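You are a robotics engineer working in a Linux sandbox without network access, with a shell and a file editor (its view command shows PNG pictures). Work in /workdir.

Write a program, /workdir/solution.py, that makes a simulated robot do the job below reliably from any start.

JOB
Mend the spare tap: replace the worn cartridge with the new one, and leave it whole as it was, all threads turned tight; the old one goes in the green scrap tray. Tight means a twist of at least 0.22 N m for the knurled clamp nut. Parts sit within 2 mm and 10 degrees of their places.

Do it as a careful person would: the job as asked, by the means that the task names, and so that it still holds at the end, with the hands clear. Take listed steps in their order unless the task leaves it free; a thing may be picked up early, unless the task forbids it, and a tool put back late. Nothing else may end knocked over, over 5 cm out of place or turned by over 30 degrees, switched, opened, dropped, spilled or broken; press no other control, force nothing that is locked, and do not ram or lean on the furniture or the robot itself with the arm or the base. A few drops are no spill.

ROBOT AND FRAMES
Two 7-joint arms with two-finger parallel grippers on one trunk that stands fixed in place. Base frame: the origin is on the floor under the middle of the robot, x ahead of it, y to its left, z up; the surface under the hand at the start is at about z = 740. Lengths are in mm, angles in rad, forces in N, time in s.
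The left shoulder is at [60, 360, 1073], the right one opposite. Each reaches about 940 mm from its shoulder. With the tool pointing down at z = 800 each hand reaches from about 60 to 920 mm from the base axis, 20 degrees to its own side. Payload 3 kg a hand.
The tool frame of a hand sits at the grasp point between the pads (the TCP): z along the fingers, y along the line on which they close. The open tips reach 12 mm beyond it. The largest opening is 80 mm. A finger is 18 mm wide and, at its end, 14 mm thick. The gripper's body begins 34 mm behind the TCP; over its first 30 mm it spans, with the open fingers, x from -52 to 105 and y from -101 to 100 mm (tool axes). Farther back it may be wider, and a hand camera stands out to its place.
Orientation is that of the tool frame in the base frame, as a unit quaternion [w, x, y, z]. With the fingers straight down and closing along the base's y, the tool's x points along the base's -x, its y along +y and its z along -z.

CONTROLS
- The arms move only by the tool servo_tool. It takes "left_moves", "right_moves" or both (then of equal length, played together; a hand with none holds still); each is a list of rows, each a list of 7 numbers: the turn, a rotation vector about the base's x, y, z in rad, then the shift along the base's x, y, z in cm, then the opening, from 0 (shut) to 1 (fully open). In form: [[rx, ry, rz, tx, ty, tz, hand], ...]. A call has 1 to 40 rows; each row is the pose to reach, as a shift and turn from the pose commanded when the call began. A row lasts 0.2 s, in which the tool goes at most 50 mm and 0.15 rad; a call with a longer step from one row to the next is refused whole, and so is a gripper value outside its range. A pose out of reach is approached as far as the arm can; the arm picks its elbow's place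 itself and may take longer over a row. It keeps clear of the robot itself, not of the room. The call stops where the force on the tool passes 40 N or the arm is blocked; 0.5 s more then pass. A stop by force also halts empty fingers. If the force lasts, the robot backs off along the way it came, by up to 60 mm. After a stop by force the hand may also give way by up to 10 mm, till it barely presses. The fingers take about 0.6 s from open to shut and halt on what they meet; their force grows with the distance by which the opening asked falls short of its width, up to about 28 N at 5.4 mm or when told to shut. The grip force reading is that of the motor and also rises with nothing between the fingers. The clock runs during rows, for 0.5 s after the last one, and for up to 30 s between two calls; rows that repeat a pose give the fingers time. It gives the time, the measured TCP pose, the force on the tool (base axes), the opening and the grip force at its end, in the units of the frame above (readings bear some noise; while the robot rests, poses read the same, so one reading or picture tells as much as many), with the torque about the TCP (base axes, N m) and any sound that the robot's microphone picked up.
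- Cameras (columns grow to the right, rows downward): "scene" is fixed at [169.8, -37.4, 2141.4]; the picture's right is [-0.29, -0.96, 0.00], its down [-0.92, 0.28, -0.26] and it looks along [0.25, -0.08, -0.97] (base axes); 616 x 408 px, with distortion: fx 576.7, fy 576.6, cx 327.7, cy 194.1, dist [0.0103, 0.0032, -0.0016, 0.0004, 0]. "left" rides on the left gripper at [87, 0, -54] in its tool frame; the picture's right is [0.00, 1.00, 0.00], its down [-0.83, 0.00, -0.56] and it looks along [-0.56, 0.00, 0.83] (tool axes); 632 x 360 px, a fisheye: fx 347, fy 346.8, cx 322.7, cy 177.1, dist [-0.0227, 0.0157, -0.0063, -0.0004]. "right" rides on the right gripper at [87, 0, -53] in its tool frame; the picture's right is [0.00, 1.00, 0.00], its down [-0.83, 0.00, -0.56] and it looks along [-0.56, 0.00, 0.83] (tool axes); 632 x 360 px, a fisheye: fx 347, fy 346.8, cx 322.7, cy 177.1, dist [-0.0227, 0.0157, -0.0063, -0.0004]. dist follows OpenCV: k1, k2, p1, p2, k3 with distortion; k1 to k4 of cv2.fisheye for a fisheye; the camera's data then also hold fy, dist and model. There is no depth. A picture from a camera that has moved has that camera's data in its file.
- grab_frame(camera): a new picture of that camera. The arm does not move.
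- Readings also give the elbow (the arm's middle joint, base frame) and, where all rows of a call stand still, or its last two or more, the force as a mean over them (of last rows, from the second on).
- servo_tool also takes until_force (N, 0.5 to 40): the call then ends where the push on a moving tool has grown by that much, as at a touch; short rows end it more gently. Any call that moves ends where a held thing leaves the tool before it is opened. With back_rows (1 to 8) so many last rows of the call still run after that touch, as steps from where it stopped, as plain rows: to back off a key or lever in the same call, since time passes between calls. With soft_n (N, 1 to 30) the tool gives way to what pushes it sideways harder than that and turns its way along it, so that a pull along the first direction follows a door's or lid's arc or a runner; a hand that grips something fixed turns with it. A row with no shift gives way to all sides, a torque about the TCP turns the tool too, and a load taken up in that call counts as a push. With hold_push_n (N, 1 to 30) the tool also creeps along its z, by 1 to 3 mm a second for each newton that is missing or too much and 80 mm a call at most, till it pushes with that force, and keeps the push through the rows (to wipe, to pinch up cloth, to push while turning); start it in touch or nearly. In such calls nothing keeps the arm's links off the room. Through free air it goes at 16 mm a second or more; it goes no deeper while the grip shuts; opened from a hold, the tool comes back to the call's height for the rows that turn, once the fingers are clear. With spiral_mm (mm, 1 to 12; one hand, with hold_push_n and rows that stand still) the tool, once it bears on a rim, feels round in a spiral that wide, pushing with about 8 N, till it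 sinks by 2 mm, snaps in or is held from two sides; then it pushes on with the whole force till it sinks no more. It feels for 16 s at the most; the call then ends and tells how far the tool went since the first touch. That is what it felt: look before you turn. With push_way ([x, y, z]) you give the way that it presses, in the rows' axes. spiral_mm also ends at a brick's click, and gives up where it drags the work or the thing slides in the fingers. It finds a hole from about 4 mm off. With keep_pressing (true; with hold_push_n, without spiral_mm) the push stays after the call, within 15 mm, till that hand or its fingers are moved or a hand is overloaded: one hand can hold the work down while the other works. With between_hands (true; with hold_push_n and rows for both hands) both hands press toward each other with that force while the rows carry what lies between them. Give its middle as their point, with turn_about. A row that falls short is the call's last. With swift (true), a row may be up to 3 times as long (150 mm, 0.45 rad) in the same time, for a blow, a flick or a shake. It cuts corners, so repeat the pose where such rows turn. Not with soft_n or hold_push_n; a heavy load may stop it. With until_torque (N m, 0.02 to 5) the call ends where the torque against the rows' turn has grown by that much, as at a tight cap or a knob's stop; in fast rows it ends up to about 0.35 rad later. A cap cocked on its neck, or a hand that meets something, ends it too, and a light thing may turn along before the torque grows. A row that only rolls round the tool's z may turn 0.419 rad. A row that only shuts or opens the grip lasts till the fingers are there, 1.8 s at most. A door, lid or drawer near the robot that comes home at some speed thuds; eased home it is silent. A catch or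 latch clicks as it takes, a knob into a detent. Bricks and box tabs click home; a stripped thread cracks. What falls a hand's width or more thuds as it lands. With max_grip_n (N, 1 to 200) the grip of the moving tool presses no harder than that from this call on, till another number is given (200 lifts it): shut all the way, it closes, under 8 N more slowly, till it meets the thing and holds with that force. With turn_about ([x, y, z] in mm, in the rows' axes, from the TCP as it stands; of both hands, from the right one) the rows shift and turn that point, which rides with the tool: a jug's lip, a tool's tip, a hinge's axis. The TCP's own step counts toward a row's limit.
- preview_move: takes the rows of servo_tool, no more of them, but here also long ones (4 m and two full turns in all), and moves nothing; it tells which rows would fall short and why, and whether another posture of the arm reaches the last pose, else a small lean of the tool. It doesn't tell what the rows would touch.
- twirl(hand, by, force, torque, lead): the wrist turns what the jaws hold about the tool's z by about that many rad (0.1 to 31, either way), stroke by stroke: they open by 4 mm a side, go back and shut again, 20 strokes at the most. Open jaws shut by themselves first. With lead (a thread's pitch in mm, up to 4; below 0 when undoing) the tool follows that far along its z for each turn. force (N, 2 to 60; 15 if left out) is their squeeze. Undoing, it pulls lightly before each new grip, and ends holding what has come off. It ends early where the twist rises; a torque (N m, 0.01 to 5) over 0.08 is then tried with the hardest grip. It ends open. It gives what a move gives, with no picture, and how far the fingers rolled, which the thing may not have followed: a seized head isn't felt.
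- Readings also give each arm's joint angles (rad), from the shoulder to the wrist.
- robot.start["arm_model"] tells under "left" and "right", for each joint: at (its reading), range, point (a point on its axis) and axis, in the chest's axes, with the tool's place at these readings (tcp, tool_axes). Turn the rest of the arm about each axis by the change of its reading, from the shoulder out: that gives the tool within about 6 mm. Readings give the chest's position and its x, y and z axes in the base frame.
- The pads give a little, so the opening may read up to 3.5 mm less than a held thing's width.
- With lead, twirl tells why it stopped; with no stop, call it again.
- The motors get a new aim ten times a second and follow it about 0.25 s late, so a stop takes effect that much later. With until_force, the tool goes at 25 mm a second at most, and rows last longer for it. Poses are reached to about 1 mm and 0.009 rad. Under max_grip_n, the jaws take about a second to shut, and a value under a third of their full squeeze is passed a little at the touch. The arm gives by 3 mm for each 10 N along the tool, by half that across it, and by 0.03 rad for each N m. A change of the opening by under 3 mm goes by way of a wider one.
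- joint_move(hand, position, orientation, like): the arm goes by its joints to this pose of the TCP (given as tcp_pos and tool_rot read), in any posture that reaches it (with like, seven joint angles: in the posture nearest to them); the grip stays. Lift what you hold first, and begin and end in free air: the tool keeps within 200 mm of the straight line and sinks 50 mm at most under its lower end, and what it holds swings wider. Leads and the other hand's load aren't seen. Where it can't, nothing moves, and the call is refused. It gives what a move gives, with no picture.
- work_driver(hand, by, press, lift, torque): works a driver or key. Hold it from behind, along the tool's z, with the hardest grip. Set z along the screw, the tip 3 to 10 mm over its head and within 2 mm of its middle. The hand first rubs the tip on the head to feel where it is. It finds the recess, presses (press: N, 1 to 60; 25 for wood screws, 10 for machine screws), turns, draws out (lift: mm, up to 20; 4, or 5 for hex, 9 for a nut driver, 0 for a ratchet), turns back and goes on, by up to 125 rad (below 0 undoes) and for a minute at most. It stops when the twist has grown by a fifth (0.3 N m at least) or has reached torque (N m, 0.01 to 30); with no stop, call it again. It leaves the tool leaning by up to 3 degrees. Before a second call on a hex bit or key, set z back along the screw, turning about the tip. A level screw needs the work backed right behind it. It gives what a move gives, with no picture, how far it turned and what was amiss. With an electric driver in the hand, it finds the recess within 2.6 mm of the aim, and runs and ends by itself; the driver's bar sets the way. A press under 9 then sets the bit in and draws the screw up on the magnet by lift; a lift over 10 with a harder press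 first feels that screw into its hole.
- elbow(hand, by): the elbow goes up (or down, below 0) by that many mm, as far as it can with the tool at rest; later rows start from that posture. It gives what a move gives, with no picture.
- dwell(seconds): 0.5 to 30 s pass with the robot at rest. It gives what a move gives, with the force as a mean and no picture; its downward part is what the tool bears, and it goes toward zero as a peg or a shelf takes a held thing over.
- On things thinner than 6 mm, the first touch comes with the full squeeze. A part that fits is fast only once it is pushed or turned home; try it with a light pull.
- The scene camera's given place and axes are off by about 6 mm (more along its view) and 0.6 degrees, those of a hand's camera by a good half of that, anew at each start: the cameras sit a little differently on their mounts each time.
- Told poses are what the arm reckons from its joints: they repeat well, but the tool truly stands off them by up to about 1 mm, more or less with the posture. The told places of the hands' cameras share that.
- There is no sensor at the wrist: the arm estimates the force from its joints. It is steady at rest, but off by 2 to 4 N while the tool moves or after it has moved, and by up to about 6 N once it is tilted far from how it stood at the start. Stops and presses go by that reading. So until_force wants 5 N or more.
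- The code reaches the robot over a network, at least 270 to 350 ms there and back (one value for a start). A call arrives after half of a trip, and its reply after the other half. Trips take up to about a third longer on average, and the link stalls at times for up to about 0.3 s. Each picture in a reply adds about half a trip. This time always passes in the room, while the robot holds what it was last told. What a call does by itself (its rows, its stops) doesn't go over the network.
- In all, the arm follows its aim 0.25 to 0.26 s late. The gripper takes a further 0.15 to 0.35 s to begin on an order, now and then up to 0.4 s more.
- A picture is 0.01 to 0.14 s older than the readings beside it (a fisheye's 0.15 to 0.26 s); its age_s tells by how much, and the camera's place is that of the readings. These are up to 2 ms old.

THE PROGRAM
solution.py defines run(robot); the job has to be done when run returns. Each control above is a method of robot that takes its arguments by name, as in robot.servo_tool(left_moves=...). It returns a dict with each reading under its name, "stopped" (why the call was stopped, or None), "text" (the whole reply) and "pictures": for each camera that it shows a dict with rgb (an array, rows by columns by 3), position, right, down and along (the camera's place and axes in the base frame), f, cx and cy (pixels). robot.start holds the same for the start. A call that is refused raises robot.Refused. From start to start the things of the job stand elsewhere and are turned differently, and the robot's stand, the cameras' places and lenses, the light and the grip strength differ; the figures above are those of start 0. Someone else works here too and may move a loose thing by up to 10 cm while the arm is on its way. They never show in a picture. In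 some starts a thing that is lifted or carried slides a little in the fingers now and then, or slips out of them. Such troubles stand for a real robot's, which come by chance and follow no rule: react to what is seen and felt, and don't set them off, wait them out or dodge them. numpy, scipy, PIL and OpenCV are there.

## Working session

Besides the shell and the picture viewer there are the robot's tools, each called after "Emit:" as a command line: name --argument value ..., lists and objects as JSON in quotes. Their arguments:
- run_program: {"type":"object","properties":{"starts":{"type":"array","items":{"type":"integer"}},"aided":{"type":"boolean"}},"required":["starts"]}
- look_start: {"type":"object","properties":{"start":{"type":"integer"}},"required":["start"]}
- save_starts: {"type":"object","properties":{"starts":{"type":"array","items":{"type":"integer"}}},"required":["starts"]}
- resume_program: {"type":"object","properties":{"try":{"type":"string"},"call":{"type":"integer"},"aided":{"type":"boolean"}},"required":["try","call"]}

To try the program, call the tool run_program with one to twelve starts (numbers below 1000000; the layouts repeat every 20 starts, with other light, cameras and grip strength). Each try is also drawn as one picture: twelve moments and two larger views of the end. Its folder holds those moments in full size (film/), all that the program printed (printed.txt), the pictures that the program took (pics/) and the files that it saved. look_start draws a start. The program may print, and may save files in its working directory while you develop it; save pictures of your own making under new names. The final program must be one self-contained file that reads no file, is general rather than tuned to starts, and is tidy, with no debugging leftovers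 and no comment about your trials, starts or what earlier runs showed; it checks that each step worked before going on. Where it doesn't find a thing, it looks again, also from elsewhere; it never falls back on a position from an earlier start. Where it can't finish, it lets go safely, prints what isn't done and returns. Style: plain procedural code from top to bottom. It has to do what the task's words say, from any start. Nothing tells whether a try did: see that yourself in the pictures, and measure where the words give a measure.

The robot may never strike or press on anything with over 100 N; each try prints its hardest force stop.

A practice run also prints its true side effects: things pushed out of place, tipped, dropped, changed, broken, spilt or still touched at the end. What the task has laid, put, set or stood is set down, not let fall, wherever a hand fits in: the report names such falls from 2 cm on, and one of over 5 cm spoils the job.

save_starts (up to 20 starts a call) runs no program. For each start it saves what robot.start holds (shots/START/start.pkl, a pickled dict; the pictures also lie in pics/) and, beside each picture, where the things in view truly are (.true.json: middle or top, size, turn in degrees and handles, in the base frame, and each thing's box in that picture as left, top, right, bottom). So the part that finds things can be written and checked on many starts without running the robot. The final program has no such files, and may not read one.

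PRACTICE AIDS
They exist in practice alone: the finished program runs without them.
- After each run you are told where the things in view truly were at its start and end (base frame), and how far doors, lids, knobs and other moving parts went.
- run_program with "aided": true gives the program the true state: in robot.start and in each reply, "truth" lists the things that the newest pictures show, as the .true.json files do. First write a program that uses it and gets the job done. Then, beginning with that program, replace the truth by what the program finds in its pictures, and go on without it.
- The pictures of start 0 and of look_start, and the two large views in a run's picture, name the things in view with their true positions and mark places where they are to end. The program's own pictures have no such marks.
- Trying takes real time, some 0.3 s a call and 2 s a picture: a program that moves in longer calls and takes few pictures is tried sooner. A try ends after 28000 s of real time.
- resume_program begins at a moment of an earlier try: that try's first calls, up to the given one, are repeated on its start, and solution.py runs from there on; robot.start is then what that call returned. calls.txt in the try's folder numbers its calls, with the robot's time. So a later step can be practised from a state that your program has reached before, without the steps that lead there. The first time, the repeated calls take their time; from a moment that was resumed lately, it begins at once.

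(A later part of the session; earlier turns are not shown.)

```bash
cd /workdir && cat src/00_head.py src/40_search.py src/50_arm.py
```

```text
"""Mend the spare tap with the right arm and its hand camera.

Every part is known by its shape and is found by fitting that shape to the edges in the
pictures. Lengths are in mm, and a pose is a 4 x 4 matrix in the base frame.
"""
import itertools

import cv2
import numpy as np
from scipy import ndimage
from scipy.spatial.transform import Rotation

UP = np.array([0.0, 0.0, 1.0])

# What the program knows as it goes:
#   robot, arm, chest            the robot, its right arm's model and its chest's pose
#   hand, width, joints, twist   the newest readings; opening is what the fingers are told
#   mount, wood                  corrections for the camera's seat and for the colour of the light
#   at, stack, last_seen         poses of loose things, names of the parts on the tap, last poses of missing things
#   held, grasp, fitting         the part in the hand, its pose there, and whether it can be put on like that
#   to_clutter, to_edge, to_tall charts of the distance to strange things, the bench's edge, the leaflet or a wall
#   turning_place                a place beside the tap above which the hand has room to turn
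#   mishaps, bumped              hand poses better not repeated, and whether the last move ran into something
state = {}


class Setback(Exception):
    """A step did not work, but another try may."""


class Trouble(Exception):
    """A step did not work and cannot be made good."""


# ---------------------------------------------------------------- poses

def pose(position=(0, 0, 0), turn=np.eye(3)):
    T = np.eye(4)
    T[:3, :3] = turn
    T[:3, 3] = position
    return T


def about(axis, degrees):
    return Rotation.from_euler(axis, degrees, degrees=True).as_matrix()


def rotation(vector):
    return cv2.Rodrigues(np.array(vector, float))[0]


def turn_between(A, B):
    """Rotation vector, in base axes, that takes the orientation of A to that of B."""
    return Rotation.from_matrix(B[:3, :3] @ A[:3, :3].T).as_rotvec()


def inverse(T):
    return pose(-T[:3, :3].T @ T[:3, 3], T[:3, :3].T)


def apply(T, points):
    return np.asarray(points, float) @ T[:3, :3].T + T[:3, 3]


def shifted(T, shift):
    return pose(T[:3, 3] + shift, T[:3, :3])


def unit(vectors):
    return vectors / (np.linalg.norm(vectors, axis=-1, keepdims=True) + 1e-9)


def yaw_of(T):
    return np.degrees(np.arctan2(T[1, 0] - T[0, 1], T[0, 0] + T[1, 1]))


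def tilt_of(T):
    return np.degrees(np.arccos(np.clip(T[2, 2], -1, 1)))


def apart(A, B):
    """How far two poses differ, in mm, with a degree counted as 0.4 mm."""
    return np.linalg.norm(A[:3, 3] - B[:3, 3]) + 0.4 * np.degrees(np.linalg.norm(turn_between(A, B)))


def apart_in_plan(A, B):
    return apart(shifted(A, (B[2, 3] - A[2, 3]) * UP), B)


def swing(start, end):
    """Shortest rotation that takes one direction to another."""
    axis = np.cross(start, end)
    return rotation(unit(axis) * np.arctan2(np.linalg.norm(axis), np.dot(start, end)))


def wrap(degrees, period=360.0):
    return (degrees + period / 2) % period - period / 2


# ---------------------------------------------------------------- finding things in pictures

MAP_CELL = 4.0
MAP_CORNER = np.array([150.0, -850.0])
MAP_SIZE = (250, 320)
CHARTS = ("to_clutter", "to_edge", "to_tall")


def tap_shapes():
    """The body with all that sits on it, in the body's own frame."""
    return SHAPES["body"] + [shape for name in state["stack"] for shape in placed(SHAPES[name], SEAT[name])]


def shapes_of(name):
    return tap_shapes() if name == "body" else SHAPES[name]


def pose_of(name):
    if name == state["held"]:
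        return state["hand"] @ state["grasp"]
    if name in state["stack"]:
        return state["at"]["body"] @ SEAT[name]
    return state["at"][name]


def middle_of(name, T):
    return apply(T, SPOTS[name][1].mean(0))


def is_known(name):
    return name in state["at"] or name in state["stack"] or name == state["held"]


def scene(*without):
    """The shapes of all things whose places are known, but for those named."""
    names = [name for name in [*state["at"], state["held"]] if name and name not in without]
    return [shape for name in names for shape in placed(shapes_of(name), pose_of(name))]


def floor_at(point):
    """Height of what a thing would stand on there: the tap's board, the tray or the bench."""
    for name, index in (("body", 1), ("tray", 0)):
        if name in state["at"]:
            plate = SHAPES[name][index]
            local = apply(inverse(state["at"][name]), point)[:2]
            if np.all((local > plate["low"][:2]) & (local < plate["high"][:2])):
                return TABLE + plate["high"][2]
    return TABLE


def quality(name, T, shots):
    """How well the pictures show the thing at this pose, from 0 to 1."""
    others = scene(name)
    share, count = support(placed(shapes_of(name), T), shots, others)
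    return share * (0.55 + 0.45 * colour_match(name, T, shots, others)) * min(1.0, count / 30)


def credit(name, T, shots):
    """A pose's quality, less where the thing would reach into the bench or others, or stand where strange things do."""
    skin, others = apply(T, skin_of(shapes_of(name))), scene(name)
    depth = max(TABLE - skin[:, 2].min(), -distance(others, skin).min() if others else 0)
    strange, tall = (on_map(key, middle_of(name, T)) < 0 for key in ("to_clutter", "to_tall"))
    return quality(name, T, shots) - 0.03 * max(0.0, depth - 3) - 0.1 * strange - 0.3 * tall


def best_of(finds):
    return max(finds, key=lambda find: find[0])


def cover_mask(shot, shapes):
    mask = np.zeros(shot["tints"].shape[:2], np.uint8)
    for shape in shapes:
        cv2.fillConvexPoly(mask, cv2.convexHull(np.round(project(shot, skin_of([shape]))).astype(np.int32)), 1)
    return cv2.dilate(mask, np.ones((5, 5), np.uint8)) > 0


def bench_mask(shot):
    """The pixels that look at the bench where it was charted as bare."""
    flat = (np.indices(shot["tints"].shape[:2])[::-1].transpose(1, 2, 0) - shot["centre"]) / shot["focal"]
    angle, camera = np.linalg.norm(flat, axis=2, keepdims=True), camera_of(shot)
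    rays = np.dstack([unit(flat) * np.sin(angle), np.cos(angle)]) @ camera[:3, :3].T
    points = camera[:3, 3] + rays * (TABLE - camera[2, 3]) / np.minimum(rays[..., 2:], -1e-3)
    return np.min([on_map(key, points) for key in CHARTS], axis=0) > 4


def colour_seeds(name, shots, heights, count):
    """Places that have the thing's colour in the pictures, the likeliest first."""
    colour, spots = SPOTS[name]
    size = 0.5 * np.linalg.norm(spots - spots.mean(0), axis=1).mean()
    axes = np.arange(280, 950, 6.0), np.arange(-700, 300, 6.0), TABLE + np.array(heights, float)
    places = lattice(*axes)
    known = [shape for shape in scene(name) if "field" in shape]
    votes, views = np.zeros(len(places)), np.zeros(len(places))
    for shot in shots:
        match = likeness(shot["tints"], colour)
        match = np.where(bench_mask(shot) & ~cover_mask(shot, known), match, np.minimum(match, 0.2))
        blur = size * shot["focal"][0] / (camera_of(shot)[2, 3] - TABLE)
        blobs = cv2.GaussianBlur(match, (0, 0), blur) - 0.8 * cv2.GaussianBlur(match, (0, 0), 3 * blur)
        pixels = project(shot, places)
        seen = in_picture(shot, pixels)
        seen[seen] = sample(cover_mask(shot, shot["fingers"]).astype(np.float32), pixels[seen]) < 0.5
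        votes[seen] += np.sqrt(np.maximum(sample(blobs, pixels[seen]), 0))
        views += seen
    votes /= views + 0.5
    seeds = []
    while len(seeds) < count and votes.max() > 0.08:
        seeds.append(places[np.argmax(votes)])
        votes[np.linalg.norm(places - seeds[-1], axis=1) < 20 + 2 * size] = 0
    return seeds


def attitudes(name, kind):
    """Orientations to try: "standing", "resting" in any way that is stable, or "leaning" anyhow."""
    yaws = np.arange(0, 360, 15)
    if name == "lever":
        rolls = {"standing": [0], "resting": [0, 90, -90, 130, -130, 180], "leaning": [0, 90, -90, 180]}[kind]
        slopes = [-50, -20, 20, 50] if kind == "leaning" else [0]
        return [about("xyz", (roll, slope, yaw)) for roll in rolls for slope in slopes for yaw in yaws]
    upright = [about("z", yaw) for yaw in {"body": yaws, "tray": yaws[:6], "old": yaws[:6:2],
                                           "new": yaws[:6:2]}.get(name, [0])]
    tilts = {"standing": [], "resting": [90, 180], "leaning": [15, 30, 48, 68, 90, 112, 135, 158, 180]}[kind]
    return upright + [about("yz", (tilt, yaw)) for tilt in tilts
                      for yaw in np.linspace(0, 360, 1 + int(23 * np.sin(np.radians(tilt))), endpoint=False)]


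def edge_maps(shot):
    """For eight directions, how near each pixel is to an edge that runs that way."""
    if "maps" not in shot:
        doubled = np.arange(8) * np.pi / 4
        across = shot["edges"] @ np.array([np.cos(doubled), np.sin(doubled)], np.float32)
        power = np.maximum(3 * across - 2 * np.linalg.norm(shot["edges"], axis=2, keepdims=True), 0)
        maps = ndimage.gaussian_filter(np.sqrt(power / (power + EDGE ** 2)), (1, 1, 0))
        maps = ndimage.maximum_filter(maps, (3, 3, 1))
        shot["maps"] = maps - 0.5 * maps.mean(2, keepdims=True)
    return shot["maps"]


def rough_match(shapes, T, shifts, shots, others):
    """How well the lines meet edges when the shapes are moved from T by each of the shifts."""
    total, count = np.zeros(len(shifts)), 8
    for shot in shots:
        points, pixels, normals = seen_lines(placed(shapes, T), shot, others, 7.0)
        if len(points):
            maps = edge_maps(shot)
            way = np.round(np.arctan2(normals[:, 1], normals[:, 0]) / np.pi * 8).astype(int) % 8
            slide = project(shot, points.mean(0) + shifts) - project(shot, points.mean(0))
            spots = np.clip(np.round(pixels + slide[:, None]).astype(int), 0, np.array(maps.shape[1::-1]) - 1)
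            total += maps[spots[..., 1], spots[..., 0], way].sum(1)
            count += len(points)
    return total / count


def search(name, shots, seeds, kind):
    """The best pose of a thing near any of the seeds, and its quality."""
    shapes, others = shapes_of(name), scene(name)
    skin, middle = skin_of(shapes), SPOTS[name][1].mean(0)
    span = np.arange(-18, 19, 3.0 if kind == "leaning" else 2.0)
    shifts = lattice(span, span, span if kind == "leaning" else [0])
    guesses = []
    for seed in seeds:
        for turn in attitudes(name, kind):
            T = pose(seed - turn @ middle, turn)
            if kind != "leaning":
                T[2, 3] = (TABLE if name in ("body", "tray") else floor_at(seed)) - (skin @ turn[2]).min()
            scores = rough_match(shapes, T, shifts, shots, others if kind == "leaning" else [])
            guesses.append((scores.max(), shifted(T, shifts[scores.argmax()])))
    guesses.sort(key=lambda guess: -guess[0] * (1 + colour_match(name, guess[1], shots[:1], [])))
    fits = [fit(shapes, T, shots, others, STANDING if kind == "standing" else ANYHOW, (4, 3, 2, 1.5, 1))
            for _, T in guesses[:3 if kind == "standing" else 10]]
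    return best_of([(0.0, None)] + [(credit(name, T, shots), T) for T in fits])


def learn_wood(shots):
    """The bench's colour under this light: the commonest strong tint in reach of the hand."""
    places = lattice(np.arange(400, 760, 6.0), np.arange(-400, 100, 6.0), [TABLE])
    tints = np.concatenate([sample(shot["tints"], pixels[in_picture(shot, pixels)])
                            for shot in shots for pixels in [project(shot, places)]])
    state["wood"] = np.median(tints[tints[:, 2] < np.percentile(tints[:, 2], 70)], axis=0)


def map_bench(shots):
    """Chart where the bench is bare, and where something tall (the leaflet, a wall) bounds it."""
    cells = lattice(*(np.arange(n) for n in MAP_SIZE)) * MAP_CELL + MAP_CORNER
    places = np.c_[cells, np.full(len(cells), TABLE)]
    wood, views, shaded = (np.zeros(len(places)) for _ in range(3))
    for shot in shots:
        pixels = project(shot, places)
        inside = in_picture(shot, pixels) & (sample(cover_mask(shot, shot["fingers"]) * 1.0, pixels) < 0.5)
        covered = sample(cover_mask(shot, scene()) * 1.0, pixels) > 0.5
        wood += (inside & ~covered) * likeness(sample(shot["tints"], pixels), "wood")
        views += inside & ~covered
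        shaded += inside & covered
    under_spout = np.linalg.norm(cells - apply(state["at"]["body"], (0, -140, 0))[:2], axis=1) < 90
    bare = np.where(views > 0, wood > 0.55 * views, shaded > 0) | (distance(scene(), places) < 10) | under_spout
    bare = ndimage.binary_opening(ndimage.median_filter(bare.reshape(MAP_SIZE), 3), iterations=3)
    tap_row, tap_column = np.round((state["at"]["body"][:2, 3] - MAP_CORNER) / MAP_CELL).astype(int)
    patches = ndimage.label(bare)[0]
    bare = patches == patches[tap_row, tap_column]
    bench = ndimage.binary_fill_holes(ndimage.binary_closing(np.pad(bare, 12), iterations=10))[12:-12, 12:-12]
    tall = ~bench
    tall[:tap_row - 15] = tall[tap_row - 15]
    clutter = ndimage.binary_fill_holes(ndimage.binary_closing(bench & ~bare, iterations=4))
    for key, blocked in zip(CHARTS, (clutter, ~bench & ~tall, tall)):
        outside, inside = ndimage.distance_transform_edt(~blocked), ndimage.distance_transform_edt(blocked)
        state[key] = np.where(blocked, 0.5 - inside, outside - 0.5) * MAP_CELL


def on_map(key, points):
    return sample(state[key], ((points[..., :2] - MAP_CORNER) / MAP_CELL)[..., ::-1])


# ---------------------------------------------------------------- the arm

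DOWN = np.diag([-1.0, 1.0, -1.0])
ELBOW_ROOM = 140.0


def hand_pose(position, yaw=0.0, pitch=0.0):
    """Fingers down. At yaw 0 the camera is on the robot's side; pitch tips the fingers away from it."""
    return pose(position, about("z", yaw) @ about("y", -pitch) @ DOWN)


def hand_yaw(hand):
    return wrap(yaw_of(hand[:3, :3] @ DOWN) - 45) + 45


def hand_lean(hand):
    return 180 - tilt_of(hand)


def raised(hand, height):
    return shifted(hand, height * UP)


def backed(hand, length):
    return hand @ pose((0, 0, -length))


def between(start, end, step):
    """Hand poses along a straight way, turning only through the wrist's free range."""
    yaws = [hand_yaw(start), hand_yaw(end)]
    leans = [Rotation.from_matrix(swing(-UP, hand[:3, 2])).as_rotvec() for hand in (start, end)]
    shift = end[:3, 3] - start[:3, 3]
    turn = np.radians(abs(yaws[1] - yaws[0])) + np.linalg.norm(leans[1] - leans[0])
    count = max(1, int(np.ceil(max(np.linalg.norm(shift) / step, turn / 0.14))))
    return [pose(start[:3, 3] + share * shift, rotation(leans[0] + share * (leans[1] - leans[0]))
                 @ about("z", yaws[0] + share * (yaws[1] - yaws[0])) @ DOWN)
            for share in np.arange(1, count + 1) / count]


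def poses_along(route, step):
    return [hand for leg in zip(route, route[1:]) for hand in between(*leg, step)]


def forget(name):
    """Note that a thing is no longer where it was thought to be."""
    state["last_seen"][name] = pose_of(name)
    state["at"].pop(name, None)
    if name in state["stack"]:
        state["stack"].remove(name)
    if name == state["held"]:
        state["held"] = None


def take_in(reply):
    """Keep the readings of a reply, and tell why the call was stopped, if it was."""
    w, x, y, z = reply["right_tool_rot"]
    state["hand"] = pose(reply["right_tcp_pos"], Rotation.from_quat([x, y, z, w]).as_matrix())
    state["width"], state["joints"] = reply["right_grip_width"], np.array(reply["right_joint angles"])
    state["twist"] = reply["right_torque"][2]
    stopped = reply.get("stopped") or ""
    if state["held"] and (state["width"] < 3 or "left the tool" in stopped):
        forget(state["held"])
        raise Setback("it slipped out of the fingers")
    return stopped


def row(turn=(0, 0, 0), shift=(0, 0, 0)):
    return [*map(float, turn), *(float(mm) / 10 for mm in shift), state["opening"]]


def row_to(hand):
    return row(turn_between(state["hand"], hand), hand[:3, 3] - state["hand"][:3, 3])


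def servo(rows, **options):
    return take_in(state["robot"].servo_tool(right_moves=rows, **options))


def move(target, step=40.0, **options):
    """Go straight to a hand pose, by at most step mm a row."""
    for _ in range(8):
        way = between(state["hand"], target, step)
        rows = [row_to(hand) for hand in way[:21]]
        stopped = servo(rows + rows[-1:], **options)
        if stopped or len(way) <= 21:
            return stopped
    return "the arm does not get there"


def roll_to(yaw, rise=0.0):
    """Turn the upright hand on the spot."""
    turn = np.radians(yaw - hand_yaw(state["hand"]))
    count = max(6, int(abs(turn) / 0.4) + 1)
    rows = [row(share * turn * -state["hand"][:3, 2], share * rise * UP) for share in np.arange(1, count + 1) / count]
    return servo(rows + rows[-1:])


def arm_axes(joints):
    """A point on each joint's axis, the axes' directions and the hand's pose, at these joint angles."""
    model, T, points, axes = state["arm"], state["chest"], [], []
    for angle, point, axis in zip(joints - model["at"], np.array(model["point"]), np.array(model["axis"])):
        points.append(apply(T, point))
        axes.append(T[:3, :3] @ axis)
        turn = rotation(angle * axis)
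        T = T @ pose(point - turn @ point, turn)
    return np.array(points), np.array(axes), T @ pose(model["tcp"], np.transpose(model["tool_axes"]))


def follow(joints, hand, swivel=0.0):
    """The joint angles at a hand pose near by: the arm turns its joints the least, and swivels its elbow by so much."""
    for _ in range(3):
        points, axes, now = arm_axes(joints)
        slopes = np.c_[np.cross(axes, now[:3, 3] - points) / 300, axes].T
        idle = np.linalg.svd(slopes)[2][-1]
        joints = joints + np.linalg.pinv(slopes, 1e-3) @ np.r_[(hand - now)[:3, 3] / 300, turn_between(now, hand)]
        joints, swivel = joints + swivel * idle * np.sign(idle[0] - idle[2]), 0.0
    return joints


def postures(joints, route):
    return list(itertools.accumulate(poses_along(route, 40), follow, initial=joints))


def elbow_room(joints):
    return on_map("to_tall", np.array([[250, arm_axes(joints)[0][3, 1]]]))[0]


def strain(joints, route):
    """Above 0 where, along a route, the elbow nears the wall, the arm is stretched, the upper arm twists
    far or a joint nears its end; above 1 where the arm would not get through."""
    way, (low, high) = np.array(postures(joints, route)), np.transpose(state["arm"]["range"])
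    return max((ELBOW_ROOM - min(map(elbow_room, way))) / 20, (0.8 - way[:, 3].min()) / 0.2,
               np.abs(way[:, 2]).max() - 0.75, 1 + 10 * np.max([low - way, way - high]))


def plan_swivel(joints, route):
    """The postures through which to swivel the elbow before going along a route, and the strain that remains."""
    choices, least_room = [([], strain(joints, route))], min(elbow_room(joints), ELBOW_ROOM - 20)
    for step in (-0.35, 0.35) if choices[0][1] > 0.1 else ():
        chain = [follow(joints, route[0], step)]
        while len(chain) < 12 and elbow_room(chain[-1]) >= least_room:
            choices.append((chain, strain(chain[-1], route)))
            chain = chain + [follow(chain[-1], route[0], step)]
    return min(choices, key=lambda choice: max(choice[1], -0.4) + 0.05 * len(choice[0]))


def ease_arm(route):
    """Swivel the elbow, with the hand where it is, if that makes a route from here easier for the arm."""
    x, y, z, w = Rotation.from_matrix(state["hand"][:3, :3]).as_quat().tolist()
    position = state["hand"][:3, 3].tolist()
    try:
        for joints in plan_swivel(state["joints"], [state["hand"], *route])[0]:
            take_in(state["robot"].joint_move(hand="right", position=position, orientation=[w, x, y, z],
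                                              like=joints.tolist()))
    except state["robot"].Refused:
        print("The elbow cannot be swivelled here.")


def reach_cost(hand):
    """How hard it is for the arm to get to a hand pose from above; infinite where it cannot."""
    route = [raised(hand, max(60.0, TABLE + 230 - hand[2, 3])), backed(hand, 60), hand]
    home = np.array(state["arm"]["at"])
    left = plan_swivel(postures(home, [arm_axes(home)[2], route[0]])[-1], route)[1]
    if left < 1 and hand_lean(hand) > 10:
        rows = [row_to(step) for step in between(state["hand"], route[0], 80)[::-3][::-1] + route[1:]]
        if "every row is in reach" not in state["robot"].preview_move(right_moves=rows)["text"]:
            return np.inf
    return 80 * max(left - 0.1, 0) if left < 1 else np.inf


def set_fingers(width, force=200):
    state["opening"] = float(np.clip(width / 80, 0, 1))
    return servo([row()] * 2, max_grip_n=force)


def take_shot():
    picture = state["robot"].grab_frame(camera="right")["pictures"]["right"]
    return make_shot(picture, state["hand"], state["width"])


def park_left_arm():
    shift = np.array([400, 430, 1200]) - state["robot"].start["left_tcp_pos"]
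    count = int(np.linalg.norm(shift) / 40) + 1
    rows = [[0, 0, 0, *map(float, shift * (i + 1) / count / 10), 1] for i in range(count)]
    take_in(state["robot"].servo_tool(left_moves=rows))
```

```bash
cd /workdir && cat src/10_shapes.py src/20_models.py src/30_vision.py; ls runs | tail -30; cat dev/brief.sh
```

```text
# ---------------------------------------------------------------- shapes

CELL = 0.25


def lattice(*axes):
    return np.stack(np.meshgrid(*axes, indexing="ij"), axis=-1).reshape(-1, len(axes)).astype(float)


def circle(radius, height, spacing=9.0):
    angle = np.linspace(0, 2 * np.pi, max(12, int(2 * np.pi * radius / spacing)), endpoint=False)
    return np.c_[radius * np.cos(angle), radius * np.sin(angle), angle * 0 + height]


def turned(profile, at=np.eye(4), drawn=True, spacing=9.0):
    """A solid of revolution. Its profile lists radius, height and how the circle there shows:
    1 as a line, 0 only against the background, -1 never."""
    corners = np.array(profile, float)
    radius, low, high = corners[:, 0].max(), corners[:, 1].min(), corners[:, 1].max()
    field = np.zeros((int((high - low + 4) / CELL), int((radius + 2) / CELL)), np.uint8)
    cv2.fillPoly(field, [np.round((corners[:, :2] - [0, low - 2]) / CELL).astype(np.int32)], 1)
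    field = (ndimage.distance_transform_edt(1 - field) - ndimage.distance_transform_edt(field)) * CELL
    skin = [circle(*(start + share * (end - start)), spacing)
            for start, end in zip(corners[:, :2], np.roll(corners[:, :2], -1, axis=0)) if start[0] or end[0]
            for share in np.arange(0, 1, spacing / (np.linalg.norm(end - start) + 1e-6))]
    return dict(at=at, drawn=drawn, profile=corners, field=field, skin=np.concatenate(skin),
                low=np.array([-radius, -radius, low]), high=np.array([radius, radius, high]))


def block(low, high, at=np.eye(4), drawn=True, spacing=9.0):
    low, high = np.array(low, float), np.array(high, float)
    grid = lattice(*(np.linspace(a, b, int((b - a) / spacing) + 2) for a, b in zip(low, high)))
    return dict(at=at, drawn=drawn, low=low, high=high, skin=grid[((grid == low) | (grid == high)).any(1)])


def rod(start, end, radius, drawn=True):
    way = np.subtract(end, start, dtype=float)
    length = np.linalg.norm(way)
    return turned([(0, 0, 0), (radius, 0, -1), (radius, length, -1), (0, length, 0)],
                  pose(start, swing(UP, way / length)), drawn)


def placed(shapes, T, drawn=True):
    return [dict(shape, at=T @ shape["at"], drawn=drawn and shape["drawn"]) for shape in shapes]


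def skin_of(shapes):
    return np.concatenate([apply(shape["at"], shape["skin"]) for shape in shapes])


def local_distance(shape, points):
    if "field" not in shape:
        out = np.maximum(shape["low"] - points, points - shape["high"])
        return np.linalg.norm(np.maximum(out, 0), axis=-1) + np.minimum(out.max(-1), 0)
    field = shape["field"]
    column = np.hypot(points[..., 0], points[..., 1]) / CELL
    row = (points[..., 2] - shape["low"][2] + 2) / CELL
    near_column = np.minimum(column, field.shape[1] - 1)
    near_row = np.clip(row, 0, field.shape[0] - 1)
    inner = field[np.round(near_row).astype(int), np.round(near_column).astype(int)]
    beyond = np.hypot(column - near_column, row - near_row) * CELL
    return np.where(beyond > 0, np.hypot(inner, beyond), inner)


def distance(shapes, points):
    """Distance from each point to the nearest of the shapes, below 0 inside one."""
    return np.min([local_distance(shape, apply(inverse(shape["at"]), points)) for shape in shapes], axis=0)


def hidden(shapes, points, eye):
    """Which of the points are covered by one of the shapes, seen from the eye."""
    covered = np.zeros(len(points), bool)
    for shape in shapes:
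        back = inverse(shape["at"])
        start = apply(back, points)
        way = apply(back, eye) - start + 1e-9
        first, second = (shape["low"] + 0.3 - start) / way, (shape["high"] - 0.3 - start) / way
        enter = np.maximum(np.minimum(first, second).max(1), 0)
        leave = np.minimum(np.maximum(first, second).min(1), 1)
        hit = np.flatnonzero((enter < leave) & ~covered)
        if "field" in shape and len(hit):
            steps = enter[hit, None] + (leave - enter)[hit, None] * np.linspace(0, 1, 40)
            inside = local_distance(shape, start[hit, None] + steps[..., None] * way[hit, None])
            hit = hit[inside.min(1) < -0.55]
        covered[hit] = True
    return covered


def line_points(start, end, spacing):
    count = max(1, int(round(np.linalg.norm(end - start) / spacing)))
    share = (np.arange(count)[:, None] + 0.5) / count
    return start + share * (end - start), np.tile(unit(end - start), (count, 1))


def turned_lines(shape, eye, spacing):
    profile = shape["profile"]
    sides = np.roll(profile[:, :2], -1, axis=0) - profile[:, :2]
    normals = unit(sides[:, ::-1] * [1, -1])
    eye_radius, eye_angle = np.hypot(eye[0], eye[1]), np.arctan2(eye[1], eye[0])
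    lines = []
    for i, (radius, height, shows) in enumerate(profile):
        if radius > 0 and shows >= 0:
            count = max(8, int(2 * np.pi * radius / spacing))
            angle = (np.arange(count) + 0.5) * 2 * np.pi / count
            out = eye_radius * np.cos(angle - eye_angle) - radius
            before, after = (n[0] * out + n[1] * (eye[2] - height) > 0 for n in (normals[i - 1], normals[i]))
            angle = angle[(before | after) if shows else (before != after)]
            lines.append((np.c_[radius * np.cos(angle), radius * np.sin(angle), angle * 0 + height],
                          np.c_[-np.sin(angle), np.cos(angle), angle * 0]))
        if radius > 0 and normals[i, 0] > 0.05 and np.linalg.norm(sides[i]) > spacing / 2:
            cosine = (radius - normals[i, 1] * (eye[2] - height) / normals[i, 0]) / (eye_radius + 1e-9)
            for side in (-1, 1) if abs(cosine) < 1 else ():
                angle = eye_angle + side * np.arccos(cosine)
                ends = [np.array([r * np.cos(angle), r * np.sin(angle), z])
                        for r, z in (profile[i, :2], profile[i, :2] + sides[i])]
                lines.append(line_points(*ends, spacing))
    return lines


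def block_lines(shape, eye, spacing):
    bounds = np.array([shape["low"], shape["high"]])
    facing = np.array([eye < bounds[0], eye > bounds[1]])
    lines = []
    for along in range(3):
        a, b = (along + 1) % 3, (along + 2) % 3
        for i, j in ((0, 0), (0, 1), (1, 0), (1, 1)):
            if facing[i, a] or facing[j, b]:
                ends = bounds.copy()
                ends[:, a], ends[:, b] = bounds[i, a], bounds[j, b]
                length = bounds[1, along] - bounds[0, along]
                lines.append(line_points(*ends, max(spacing, length / 25)))
    return lines


def outline(shapes, eye, others, spacing):
    """Points on the lines that the shapes show to the eye, and the lines' directions there."""
    points, ways = [], []
    for shape in shapes:
        if shape["drawn"]:
            lines_of = turned_lines if "field" in shape else block_lines
            for spots, way in lines_of(shape, apply(inverse(shape["at"]), eye), spacing):
                points.append(apply(shape["at"], spots))
                ways.append(way @ shape["at"][:3, :3].T)
    points, ways = np.concatenate(points), np.concatenate(ways)
    seen = ~hidden(shapes + others, points, eye)
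    return points[seen], ways[seen]


# ---------------------------------------------------------------- the things of the job

TABLE = 740.0
SPOUT = [(0, -20, 64), (0, -50, 64), (0, -63, 70), (0, -80, 110), (0, -91, 121), (0, -114, 125), (0, -127, 118),
         (0, -134, 101), (0, -134, 82)]
CARTRIDGE = [turned([(0, 0, 0), (17.1, 0.2, 1), (17, 14, 1), (17.2, 33.5, 1), (11.9, 34, 1), (12.1, 47.2, 1),
                     (0, 48, 0)]),
             block((-5, -5, 48), (5, 5, 77.6))]
TRAY_SIDE = [block((51, -50, 1), (52.5, 50, 26), drawn=False), rod((53.2, -45, 27.7), (53.2, 45, 27.7), 0.1)]
SHAPES = {
    "body": [turned([(0, 33, 0), (31.4, 33, -1), (31.4, 35, 1), (23.9, 38.8, 1), (23.8, 92, -1), (28.3, 98, 0),
                     (28.9, 106.5, 1), (20.6, 110, -1), (20.3, 120, -1), (18.5, 119.3, 1), (18.1, 89, 0), (0, 89, 0)]),
             block((-64.7, -99.6, 6.3), (64.7, 69.6, 33.3)), block((-67, -102, 0.3), (67, 72, 6.3))]
    + [rod(start, end, 8.9) for start, end in zip(SPOUT, SPOUT[1:])],
    "old": CARTRIDGE,
    "new": CARTRIDGE,
    "ring": [turned([(12.7, 0.3, 1), (17.1, 0.2, 1), (17.2, 8.6, 1), (12.7, 8.9, 1)])],
    "nut": [turned([(21.5, 0, 1), (24.7, 0.1, 1), (24.6, 25.3, 1), (12.5, 25.7, 1), (12.7, 22.2, 1), (21.5, 22, 0)])],
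    "dome": [turned([(26, -0.1, 1), (28.8, -0.3, 1), (28.7, 30, 1), (23.2, 37.2, 0), (14.1, 43, 0), (8.7, 42.6, 1),
                     (9.2, 41, -1), (14, 41, -1), (26, 29, -1)])],
    "lever": [turned([(0, 0, 0), (12.8, -0.3, 1), (12.9, 18.6, 1), (8.2, 24, 0), (6.6, 24.1, 1), (0, 24.1, 0)]),
              turned([(0, 10, 0), (4.5, 10, -1), (4.5, 26, -1), (6.6, 27.6, 0), (6.3, 31, 1), (8.6, 66, 0), (6, 76, 1),
                      (3.5, 76, -1), (3.3, 80, 0), (0, 80, 0)], pose((0, 0, 8.4), about("y", -90)))],
    "tray": [block((-54, -54, 0), (54, 54, 4), drawn=False)]
    + [shape for angle in (0, 90, 180, 270) for shape in placed(TRAY_SIDE, pose(turn=about("z", angle)))],
}
SKINS = {name: skin_of(shapes) for name, shapes in SHAPES.items()}

# Where each part sits in the tap. A cartridge's groove runs along its y, like the rib that it sits on.
SEAT = {name: pose((0, 0, height), about("y", lean)) for name, height, lean in (
    ("old", 89, 0), ("new", 89, 0), ("ring", 123, 0), ("nut", 110, 0), ("dome", 107, 0), ("lever", 150.6, -3))}

# Spots of known colour on each thing, and the colours' bounds: the logarithms of brightness, of
# red over green and of blue over green, each taken against the wood of the bench.
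BARREL = [circle(17.2, 19), circle(17.2, 28), circle(12.1, 41)]
SPOTS = {name: (colour, np.concatenate(circles)) for name, colour, circles in (
    ("body", "brass", [circle(23.9, 52), circle(23.9, 75), circle(28.7, 102)]),
    ("old", "brown", BARREL),
    ("new", "blue", BARREL),
    ("ring", "red", [circle(15, 8.8), circle(15, 0.2), circle(17.2, 4.5)]),
    ("nut", "grey", [circle(16, 25.6), circle(21, 25.5), circle(24.7, 8), circle(24.7, 17), circle(16, 21.9)]),
    ("dome", "brass", [circle(28.8, 8), circle(28.7, 22), circle(26, 33.6), circle(18, 40.6), circle(26, 8)]),
    ("lever", "grey", [apply(SHAPES["lever"][1]["at"], circle(*place)) for place in ((7, 40), (7.7, 52), (8.5, 64))]),
    ("tray", "green", [circle(20, 4), circle(48, 4)]))}
COLOURS = {"wood": ((-1.2, -0.17, -0.06), (0.8, 0.07, 0.09)), "brass": ((-2.0, 0.05, -1.5), (0.5, 0.5, -0.15)),
           "brown": ((-2.2, -0.1, -0.2), (-0.9, 0.3, 0.2)), "blue": ((-2.5, -1.5, 0.5), (0.3, -0.12, 2.0)),
           "red": ((-2.8, 0.5, -0.05), (0.0, 2.0, 0.45)), "grey": ((-0.8, -0.25, 0.25), (0.8, -0.11, 0.42)),
           "green": ((-2.0, -1.5, -0.15), (0.4, -0.38, 0.35))}

FINGER = [block((-9, 0, -10), (9, 14, 12), spacing=6), block((-11, 6, -34), (11, 26, -2))]


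def finger_shapes(hand, width):
    return [shape for angle in (0, 180) for shape in
            placed(FINGER, hand @ pose(turn=about("z", angle)) @ pose((0, width / 2, 0)))]


# ---------------------------------------------------------------- pictures

EDGE = 0.05
STANDING = (30, 30, 1e-3, 1e-5, 1e-5, 0.3)
ANYHOW = (10, 10, 10, 0.2, 0.2, 0.2)


def make_shot(picture, hand, width):
    """A picture with what the fits need of it: its camera, its colours and its edges."""
    image = cv2.GaussianBlur(np.log(picture["rgb"].astype(np.float32) + 20), (0, 0), 0.8)
    axes = np.array([picture["right"], picture["down"], picture["along"]], float).T
    dx, dy = (cv2.Scharr(image, cv2.CV_32F, *order, scale=1 / 32) for order in ((1, 0), (0, 1)))
    red, green, blue = np.log(np.maximum(np.exp(image) - 16, 4)).transpose(2, 0, 1)
    return dict(camera=pose(picture["position"], Rotation.from_matrix(axes).as_matrix()),
                focal=np.array([picture["f"], picture["fy"]]), centre=np.array([picture["cx"], picture["cy"]]),
                dist=np.array(picture["dist"], float), fingers=finger_shapes(hand, width),
                tints=np.dstack([green, red - green, blue - green]),
                edges=np.dstack([(dx * dx - dy * dy).sum(2), (2 * dx * dy).sum(2)]))


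def camera_of(shot):
    return shot["camera"] @ state["mount"]


def project(shot, points):
    """Pixels of points in a fisheye picture."""
    local = apply(inverse(camera_of(shot)), points)
    radius = np.hypot(local[..., 0], local[..., 1]) + 1e-9
    angle = np.minimum(np.arctan2(radius, local[..., 2]), 1.3)
    bent = angle * np.polyval([*shot["dist"][::-1], 1], angle * angle)
    return local[..., :2] * (bent / radius)[..., None] * shot["focal"] + shot["centre"]


def in_picture(shot, pixels, margin=3):
    size = np.array(shot["tints"].shape[1::-1])
    return np.all((pixels > margin) & (pixels < size - 1 - margin), axis=-1)


def sample(image, pixels):
    rows, columns = pixels[..., 1].ravel(), pixels[..., 0].ravel()
    layers = [ndimage.map_coordinates(layer, [rows, columns], order=1, mode="nearest")
              for layer in np.atleast_3d(image).transpose(2, 0, 1)]
    return np.stack(layers, axis=-1).reshape(pixels.shape[:-1] + image.shape[2:])


def seen_lines(shapes, shot, others, spacing_px=4.0):
    """The shapes' visible line points, their pixels and the lines' normals in the picture."""
    eye = camera_of(shot)[:3, 3]
    spacing = spacing_px * np.linalg.norm(shapes[0]["at"][:3, 3] - eye) / shot["focal"][0]
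    points, ways = outline(shapes, eye, others + shot["fingers"], spacing)
    pixels = project(shot, points)
    normals = unit(project(shot, points + 0.1 * ways) - pixels)[:, ::-1] * [1, -1]
    keep = in_picture(shot, pixels)
    return points[keep], pixels[keep], normals[keep]


def edge_profiles(shot, pixels, normals, offsets):
    """How strongly the picture changes across each line, at these offsets from it."""
    along = normals[:, ::-1] * [1, -1]
    spots = pixels[:, None] + offsets[None, :, None] * normals[:, None]
    edges = sum(sample(shot["edges"], spots + side * along[:, None]) for side in (-1.5, 0, 1.5)) / 3
    doubled = np.c_[normals[:, 0] ** 2 - normals[:, 1] ** 2, 2 * normals[:, 0] * normals[:, 1]]
    across = np.einsum("ijk,ik->ij", edges, doubled)
    return np.sqrt(np.maximum(2 * across - np.linalg.norm(edges, axis=2), 0))


def nearest_edges(shot, pixels, normals, reach):
    """For each line point, the offset of the likeliest edge near it and how clear that edge is."""
    offsets = np.arange(-2.5 * reach - 1, 2.5 * reach + 1.1, 0.5)
    strength = ndimage.gaussian_filter1d(edge_profiles(shot, pixels, normals, offsets), 1.0, axis=1)
    before, middle, after = strength[:, :-2], strength[:, 1:-1], strength[:, 2:]
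    clear = np.where((middle >= before) & (middle > after), middle ** 2 / (middle ** 2 + EDGE ** 2), 0)
    best = np.argmax(clear * np.exp(-0.5 * (offsets[1:-1] / reach) ** 2), axis=1)
    pick = np.arange(len(pixels)), best
    bend = np.minimum(before[pick] - 2 * middle[pick] + after[pick], -1e-9)
    return offsets[1:-1][best] + np.clip(0.25 * (before[pick] - after[pick]) / bend, -0.5, 0.5), clear[pick]


def support(shapes, shots, others):
    """The share of the shapes' lines that the pictures bear out, and the number of points tried."""
    total, count = 0.0, 0
    for shot in shots:
        points, pixels, normals = seen_lines(shapes, shot, others)
        if len(points):
            offset, clear = nearest_edges(shot, pixels, normals, 1.0)
            total += np.sum(np.sqrt(clear) * np.exp(-0.5 * (offset / 0.9) ** 2))
            count += len(points)
    return total / (count + 5), count


def likeness(tints, colour):
    low, high = np.array(COLOURS[colour]) + state["wood"]
    beyond = np.maximum(np.maximum(low - tints, tints - high), 0) / (0.15, 0.04, 0.04)
    return np.exp(-0.5 * (beyond ** 2).sum(-1))


def colour_match(name, T, shots, others):
    """The share of a thing's visible spots that have its colour; a half if none can be seen."""
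    colour, spots = SPOTS[name]
    spots = apply(T, spots)
    if name == "nut":  # it mirrors the wood, but for where it faces up
        spots = spots[distance(placed(SHAPES[name], T), spots + 2 * UP) > 1.3]
    matches = [[0.5, 0.5]]
    for shot in shots:
        pixels = project(shot, spots)
        covers = placed(SHAPES[name], T) + others + shot["fingers"]
        seen = in_picture(shot, pixels) & ~hidden(covers, spots, camera_of(shot)[:3, 3])
        matches.append(likeness(sample(shot["tints"], pixels[seen]), colour))
    return np.concatenate(matches).mean()


def fit(shapes, T, shots, others, freedom, reaches=(6, 4, 2.5, 1.5, 1), axes=np.eye(3), mount_freedom=(1e-5,) * 6):
    """Move the shapes from the pose T until their lines lie on the edges in the pictures.

    freedom is how far they may be off: shifts along and turns about the axes. With
    mount_freedom, the camera's seat on the hand is corrected as well.
    """
    stiffness = 1 / np.r_[freedom, mount_freedom] ** 2
    moved = np.zeros(12)
    for reach in reaches:
        slopes, gaps, weights = [], [], []
        for shot in shots:
            points, pixels, normals = seen_lines(placed(shapes, T), shot, others)
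            if len(points):
                offset, clear = nearest_edges(shot, pixels, normals, reach)
                slope = np.stack([((project(shot, points + 0.01 * axis) - pixels) * normals).sum(1) * 100
                                  for axis in np.eye(3)], axis=1)
                camera = camera_of(shot)
                slopes.append(np.c_[slope @ axes, np.cross(points - T[:3, 3], slope) @ axes, -slope @ camera[:3, :3],
                                    -np.cross(points - camera[:3, 3], slope) @ camera[:3, :3]])
                gaps.append(offset)
                weights.append(clear)
        if not slopes:
            break
        slopes, gaps, weights = (np.concatenate(a) for a in (slopes, gaps, weights))
        step = np.zeros(12)
        for scale in (1.0, 0.8, 0.6, 0.5, 0.5):
            weight = weights / (1 + ((gaps - slopes @ step) / (scale * reach)) ** 2) ** 2 / reach ** 2
            step = np.linalg.solve(slopes.T @ (slopes * weight[:, None]) + np.diag(stiffness),
                                   slopes.T @ (gaps * weight) - stiffness * moved)
        moved += step
        T = pose(T[:3, 3] + axes @ step[:3], rotation(axes @ step[3:6]) @ T[:3, :3])
        state["mount"] = state["mount"] @ pose(step[6:9], rotation(step[9:]))
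    return T


039_start218
040_start43
041_start208
041_start210
041_start216
042_start56
042_start57
042_start58
042_start59
042_start60
042_start61
042_start62
042_start63
042_start64
042_start66
043_start67
043_start68
043_start69
043_start70
043_start71
043_start72
044_start67
045_start67
046_start73
046_start74
046_start75
046_start76
046_start77
046_start78
046_start79
#!/bin/bash
# brief.sh RUN : the notable lines of a log
grep -v "shot " /workdir/runs/$1/log.txt | awk '/^     t=/ { if ($0 ~ /STOP/ && $0 !~ /TOUCH|it sank|twist at/ || $0 ~ /crack/) {sub(/F\[.*STOP/,"STOP"); sub(/stopped in row/,"row"); print}; next } /^@/ {at=$2; next} /^   search/ {next} /check_grasp.* True/ {next} /confirm.* True|check_seat/ { if (match($0,/q=0\.[0-3][0-5]/)) print; next } /plan_/ { if ($0 !~ /cost [0-9]?[0-9]\.[0-9] /) print; next} /^#|^   swivel/ {next} /!!|\*\*/ {print $0 " (@" at ")"; next} {sub(/\| grasp.*TRUE/,"TRUE"); print}' | sed 's/  */ /g; s/\.0//g' | cut -c1-${2:-170}
```

```bash
cd /workdir && dev/brief.sh 046_start79 200 | tail -90; cat dev/c5.py; cat dev/c7.py
```

```text
 plan_grasp new None 0.5s
 plan_grasp new None 0.5s
 plan_grasp new None 0.5s
 plan_grasp new None 0.5s
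 examine new 0.59 q=0.59 c=[553.2 -98.8 757.6] yaw -17.7 tilt 91.9 TRUE new(c=[554, -99, 757] yaw -91 tilt 91) 1.9s
 !! pick new there was no room to grip it (@251)
 plan_grasp new None 0s
 plan_grasp new None 0.7s
 plan_grasp new None 0.6s
 plan_grasp new None 0.6s
 examine new 0.52 q=0.52 c=[557.2 -89.3 758.2] yaw -2.4 tilt 91 TRUE new(c=[559, -89, 757] yaw -89 tilt 90) 6.2s
 !! pick new there was no room to grip it (@272)
 plan_grasp new None 0s
 plan_grasp new None 0.9s
 plan_grasp new None 0.9s
 plan_grasp new None 0.9s
 examine new 0.46 q=0.46 c=[567.9 -76.9 756.4] yaw 4.3 tilt 91.9 TRUE new(c=[568, -78, 757] yaw -87 tilt 90) 6.5s
 examine new 0.48 q=0.48 c=[567.8 -76.9 756.2] yaw 18.9 tilt 91.6 TRUE new(c=[568, -78, 757] yaw -87 tilt 90) 8.1s
 !! pick new there was no room to grip it (@290)
 plan_grasp new None 0s
 plan_grasp new None 0.6s
 plan_grasp new None 0.6s
 plan_grasp new None 0.6s
 plan_grasp new None 0.6s
 confirm new False q=0.54 c=[567.4 -77. 756.2] yaw 49.7 tilt 91.6 TRUE new(c=[568, -78, 757] yaw -87 tilt 90) 
 !! pick new there was no room to grip it (@311)
 plan_grasp new None 0s
 plan_grasp new None 0.6s
 plan_grasp new None 0.6s
 plan_grasp new None 0.5s
 plan_grasp new None 0.6s
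 examine new 0.54 q=0.54 c=[567. -77.8 757.5] yaw 18.6 tilt 90.8 TRUE new(c=[568, -78, 757] yaw -86 tilt 90) 6.6s
 !! nudge new it does not let itself be pushed (@319)
 !! pick new it does not let itself be pushed (@319)
 plan_grasp new None 0s
 plan_grasp new None 0.8s
 plan_grasp new None 0.7s
 plan_grasp new None 0.8s
 plan_grasp new None 0.7s
 confirm new False q=0.63 c=[567.3 -77.7 757.5] yaw 48.7 tilt 90.8 TRUE new(c=[568, -78, 757] yaw -86 tilt 90) 
 !! pick new there was no room to grip it (@341)
 plan_grasp new None 0s
 plan_grasp new None 0.7s
 plan_grasp new None 0.6s
 plan_grasp new None 0.6s
 plan_grasp new None 0.6s
 examine new 0.49 q=0.49 c=[559.1 -73. 756.7] yaw 8.2 tilt 92.2 TRUE new(c=[561, -73, 757] yaw -74 tilt 91) 6.3s
 !! pick new there was no room to grip it (@348)
 plan_grasp new None 0s
 plan_grasp new None 0.6s
 plan_grasp new None 0.6s
 plan_grasp new None 0.6s
 plan_grasp new None 0.6s
 examine new 0.52 q=0.52 c=[562.7 -61.5 756.5] yaw 3.2 tilt 91.3 TRUE new(c=[564, -62, 757] yaw 100 tilt 90) 7.3s
 !! pick new there was no room to grip it (@366)
 plan_grasp new None 0s
 plan_grasp new cost 1030.8 hand [587.1 -55.7 761.5] y10 lean 22 fall 0 0.5s
 examine new 0.63 q=0.63 c=[ 441.7 -328.1 778. ] yaw 48.6 tilt 0.1 TRUE new(c=[442, -328, 779] yaw -130 tilt 0) 2.5s
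 confirm new False q=0.20 c=[ 457.1 -309.1 778.7] yaw 51.9 tilt 0 TRUE new(c=[442, -328, 779] yaw -130 tilt 0) 2.7s
 examine ring 0.60 q=0.60 c=[538.4 81.8 743.7] yaw -0 tilt 0.6 TRUE ring(c=[539, 82, 744] yaw -53 tilt 0) 1.6s
 confirm ring False q=0.60 c=[538.4 81.8 743.7] yaw 15.4 tilt 179.4 TRUE ring(c=[539, 82, 744] yaw -53 tilt 0) 1.6s
 !! pick ring the fingers did not get hold of it (@438)
 examine ring 0.46 q=0.46 c=[538.8 82.3 743.4] yaw -131.8 tilt 177.7 TRUE ring(c=[539, 82, 744] yaw -53 tilt 0) 4.7s
 confirm ring True q=0.33 c=[538.8 81.9 743.4] yaw 179.4 tilt 2.3 TRUE ring(c=[539, 82, 744] yaw -53 tilt 0) 
 !! pick ring the fingers did not get hold of it (@457)
 examine ring 0.65 q=0.65 c=[538.2 81.8 744. ] yaw -0 tilt 1.4 TRUE ring(c=[539, 82, 744] yaw -53 tilt 0) 1.3s
 !! pick ring the fingers did not get hold of it (@470)
 examine ring 0.50 q=0.50 c=[538.4 82.3 743.6] yaw 93.9 tilt 177.9 TRUE ring(c=[539, 82, 744] yaw -53 tilt 0) 4s
 !! pick ring the fingers did not get hold of it (@482)
 examine ring 0.51 q=0.51 c=[538.7 82.7 743.6] yaw 73.9 tilt 179.1 TRUE ring(c=[539, 83, 744] yaw -53 tilt 0) 4.2s
 !! pick ring the fingers did not get hold of it (@493)
 examine ring 0.54 q=0.54 c=[538.4 82.4 743.9] yaw 150 tilt 179.8 TRUE ring(c=[539, 83, 744] yaw -53 tilt 0) 3.9s
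 !! pick ring the fingers did not get hold of it (@505)
 examine ring 0.53 q=0.53 c=[538.6 82.6 743.5] yaw -123.3 tilt 179.7 TRUE ring(c=[539, 83, 744] yaw -53 tilt 0) 4s
 examine lever 0.66 q=0.66 c=[ 514.8 -409.1 751.4] yaw -60.8 tilt 0.3 TRUE lever(c=[515, -409, 752] yaw -151 tilt 0) 3.7s
 confirm lever False q=0.66 c=[ 514.8 -409.1 751.4] yaw -60.8 tilt 0.3 TRUE lever(c=[515, -409, 752] yaw -151 tilt 0) 3.8s
 ** DROP lever at [ 531.2 -437.9 757.4] (@618)
 !! pick lever injected drop (@618)
 examine lever 0.56 q=0.56 c=[ 514.8 -409.4 751.6] yaw -60.8 tilt 0.9 TRUE lever(c=[515, -409, 752] yaw -151 tilt 0) 5.7s
 examine old 0.20 q=0.20 c=[ 493.2 -151.9 790.1] yaw -92.3 tilt 91 TRUE old(c=[455, -370, 757] yaw 133 tilt 91) 6.7s
 examine old 0.10 q=0.10 c=[ 572.4 -225.9 816.5] yaw -141.2 tilt 177.8 TRUE old(c=[455, -370, 757] yaw 133 tilt 91) 7s
 !! examine old the arm did not get through (@664)
 !! locate old the arm did not get through (@664)
 examine old 0.20 q=0.20 c=[ 492.2 -152.1 791. ] yaw -89.9 tilt 90.5 TRUE old(c=[455, -370, 757] yaw 133 tilt 91) 7.4s
 examine old 0.13 q=0.13 c=[ 555. -287.2 797. ] yaw -173.7 tilt 82.5 TRUE old(c=[455, -370, 757] yaw 133 tilt 91) 6.8s
 examine old 0.45 q=0.45 c=[ 454.9 -370.1 756.4] yaw -105.9 tilt 91.4 TRUE old(c=[455, -370, 757] yaw 133 tilt 91) 8.7s
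 examine tray 09 q=09 c=[505.2 -31.1 754. ] yaw 0.6 tilt 0 TRUE tray(c=[559, -267, 882] yaw -61 tilt 11) 
 examine tray 0.14 q=0.14 c=[ 351.8 -287.5 754. ] yaw 0.1 tilt 0 TRUE tray(c=[559, -267, 882] yaw -61 tilt 11) 3.3s
 examine tray 0.12 q=0.12 c=[ 325.9 -136.7 754. ] yaw 0 tilt 0 TRUE tray(c=[559, -267, 882] yaw -61 tilt 11) 2.1s
 !! locate tray the tray was not found (@700)
DROP=['lever','dome','nut','ring','old','new']
RESUME=('043_start67',134,6)
```

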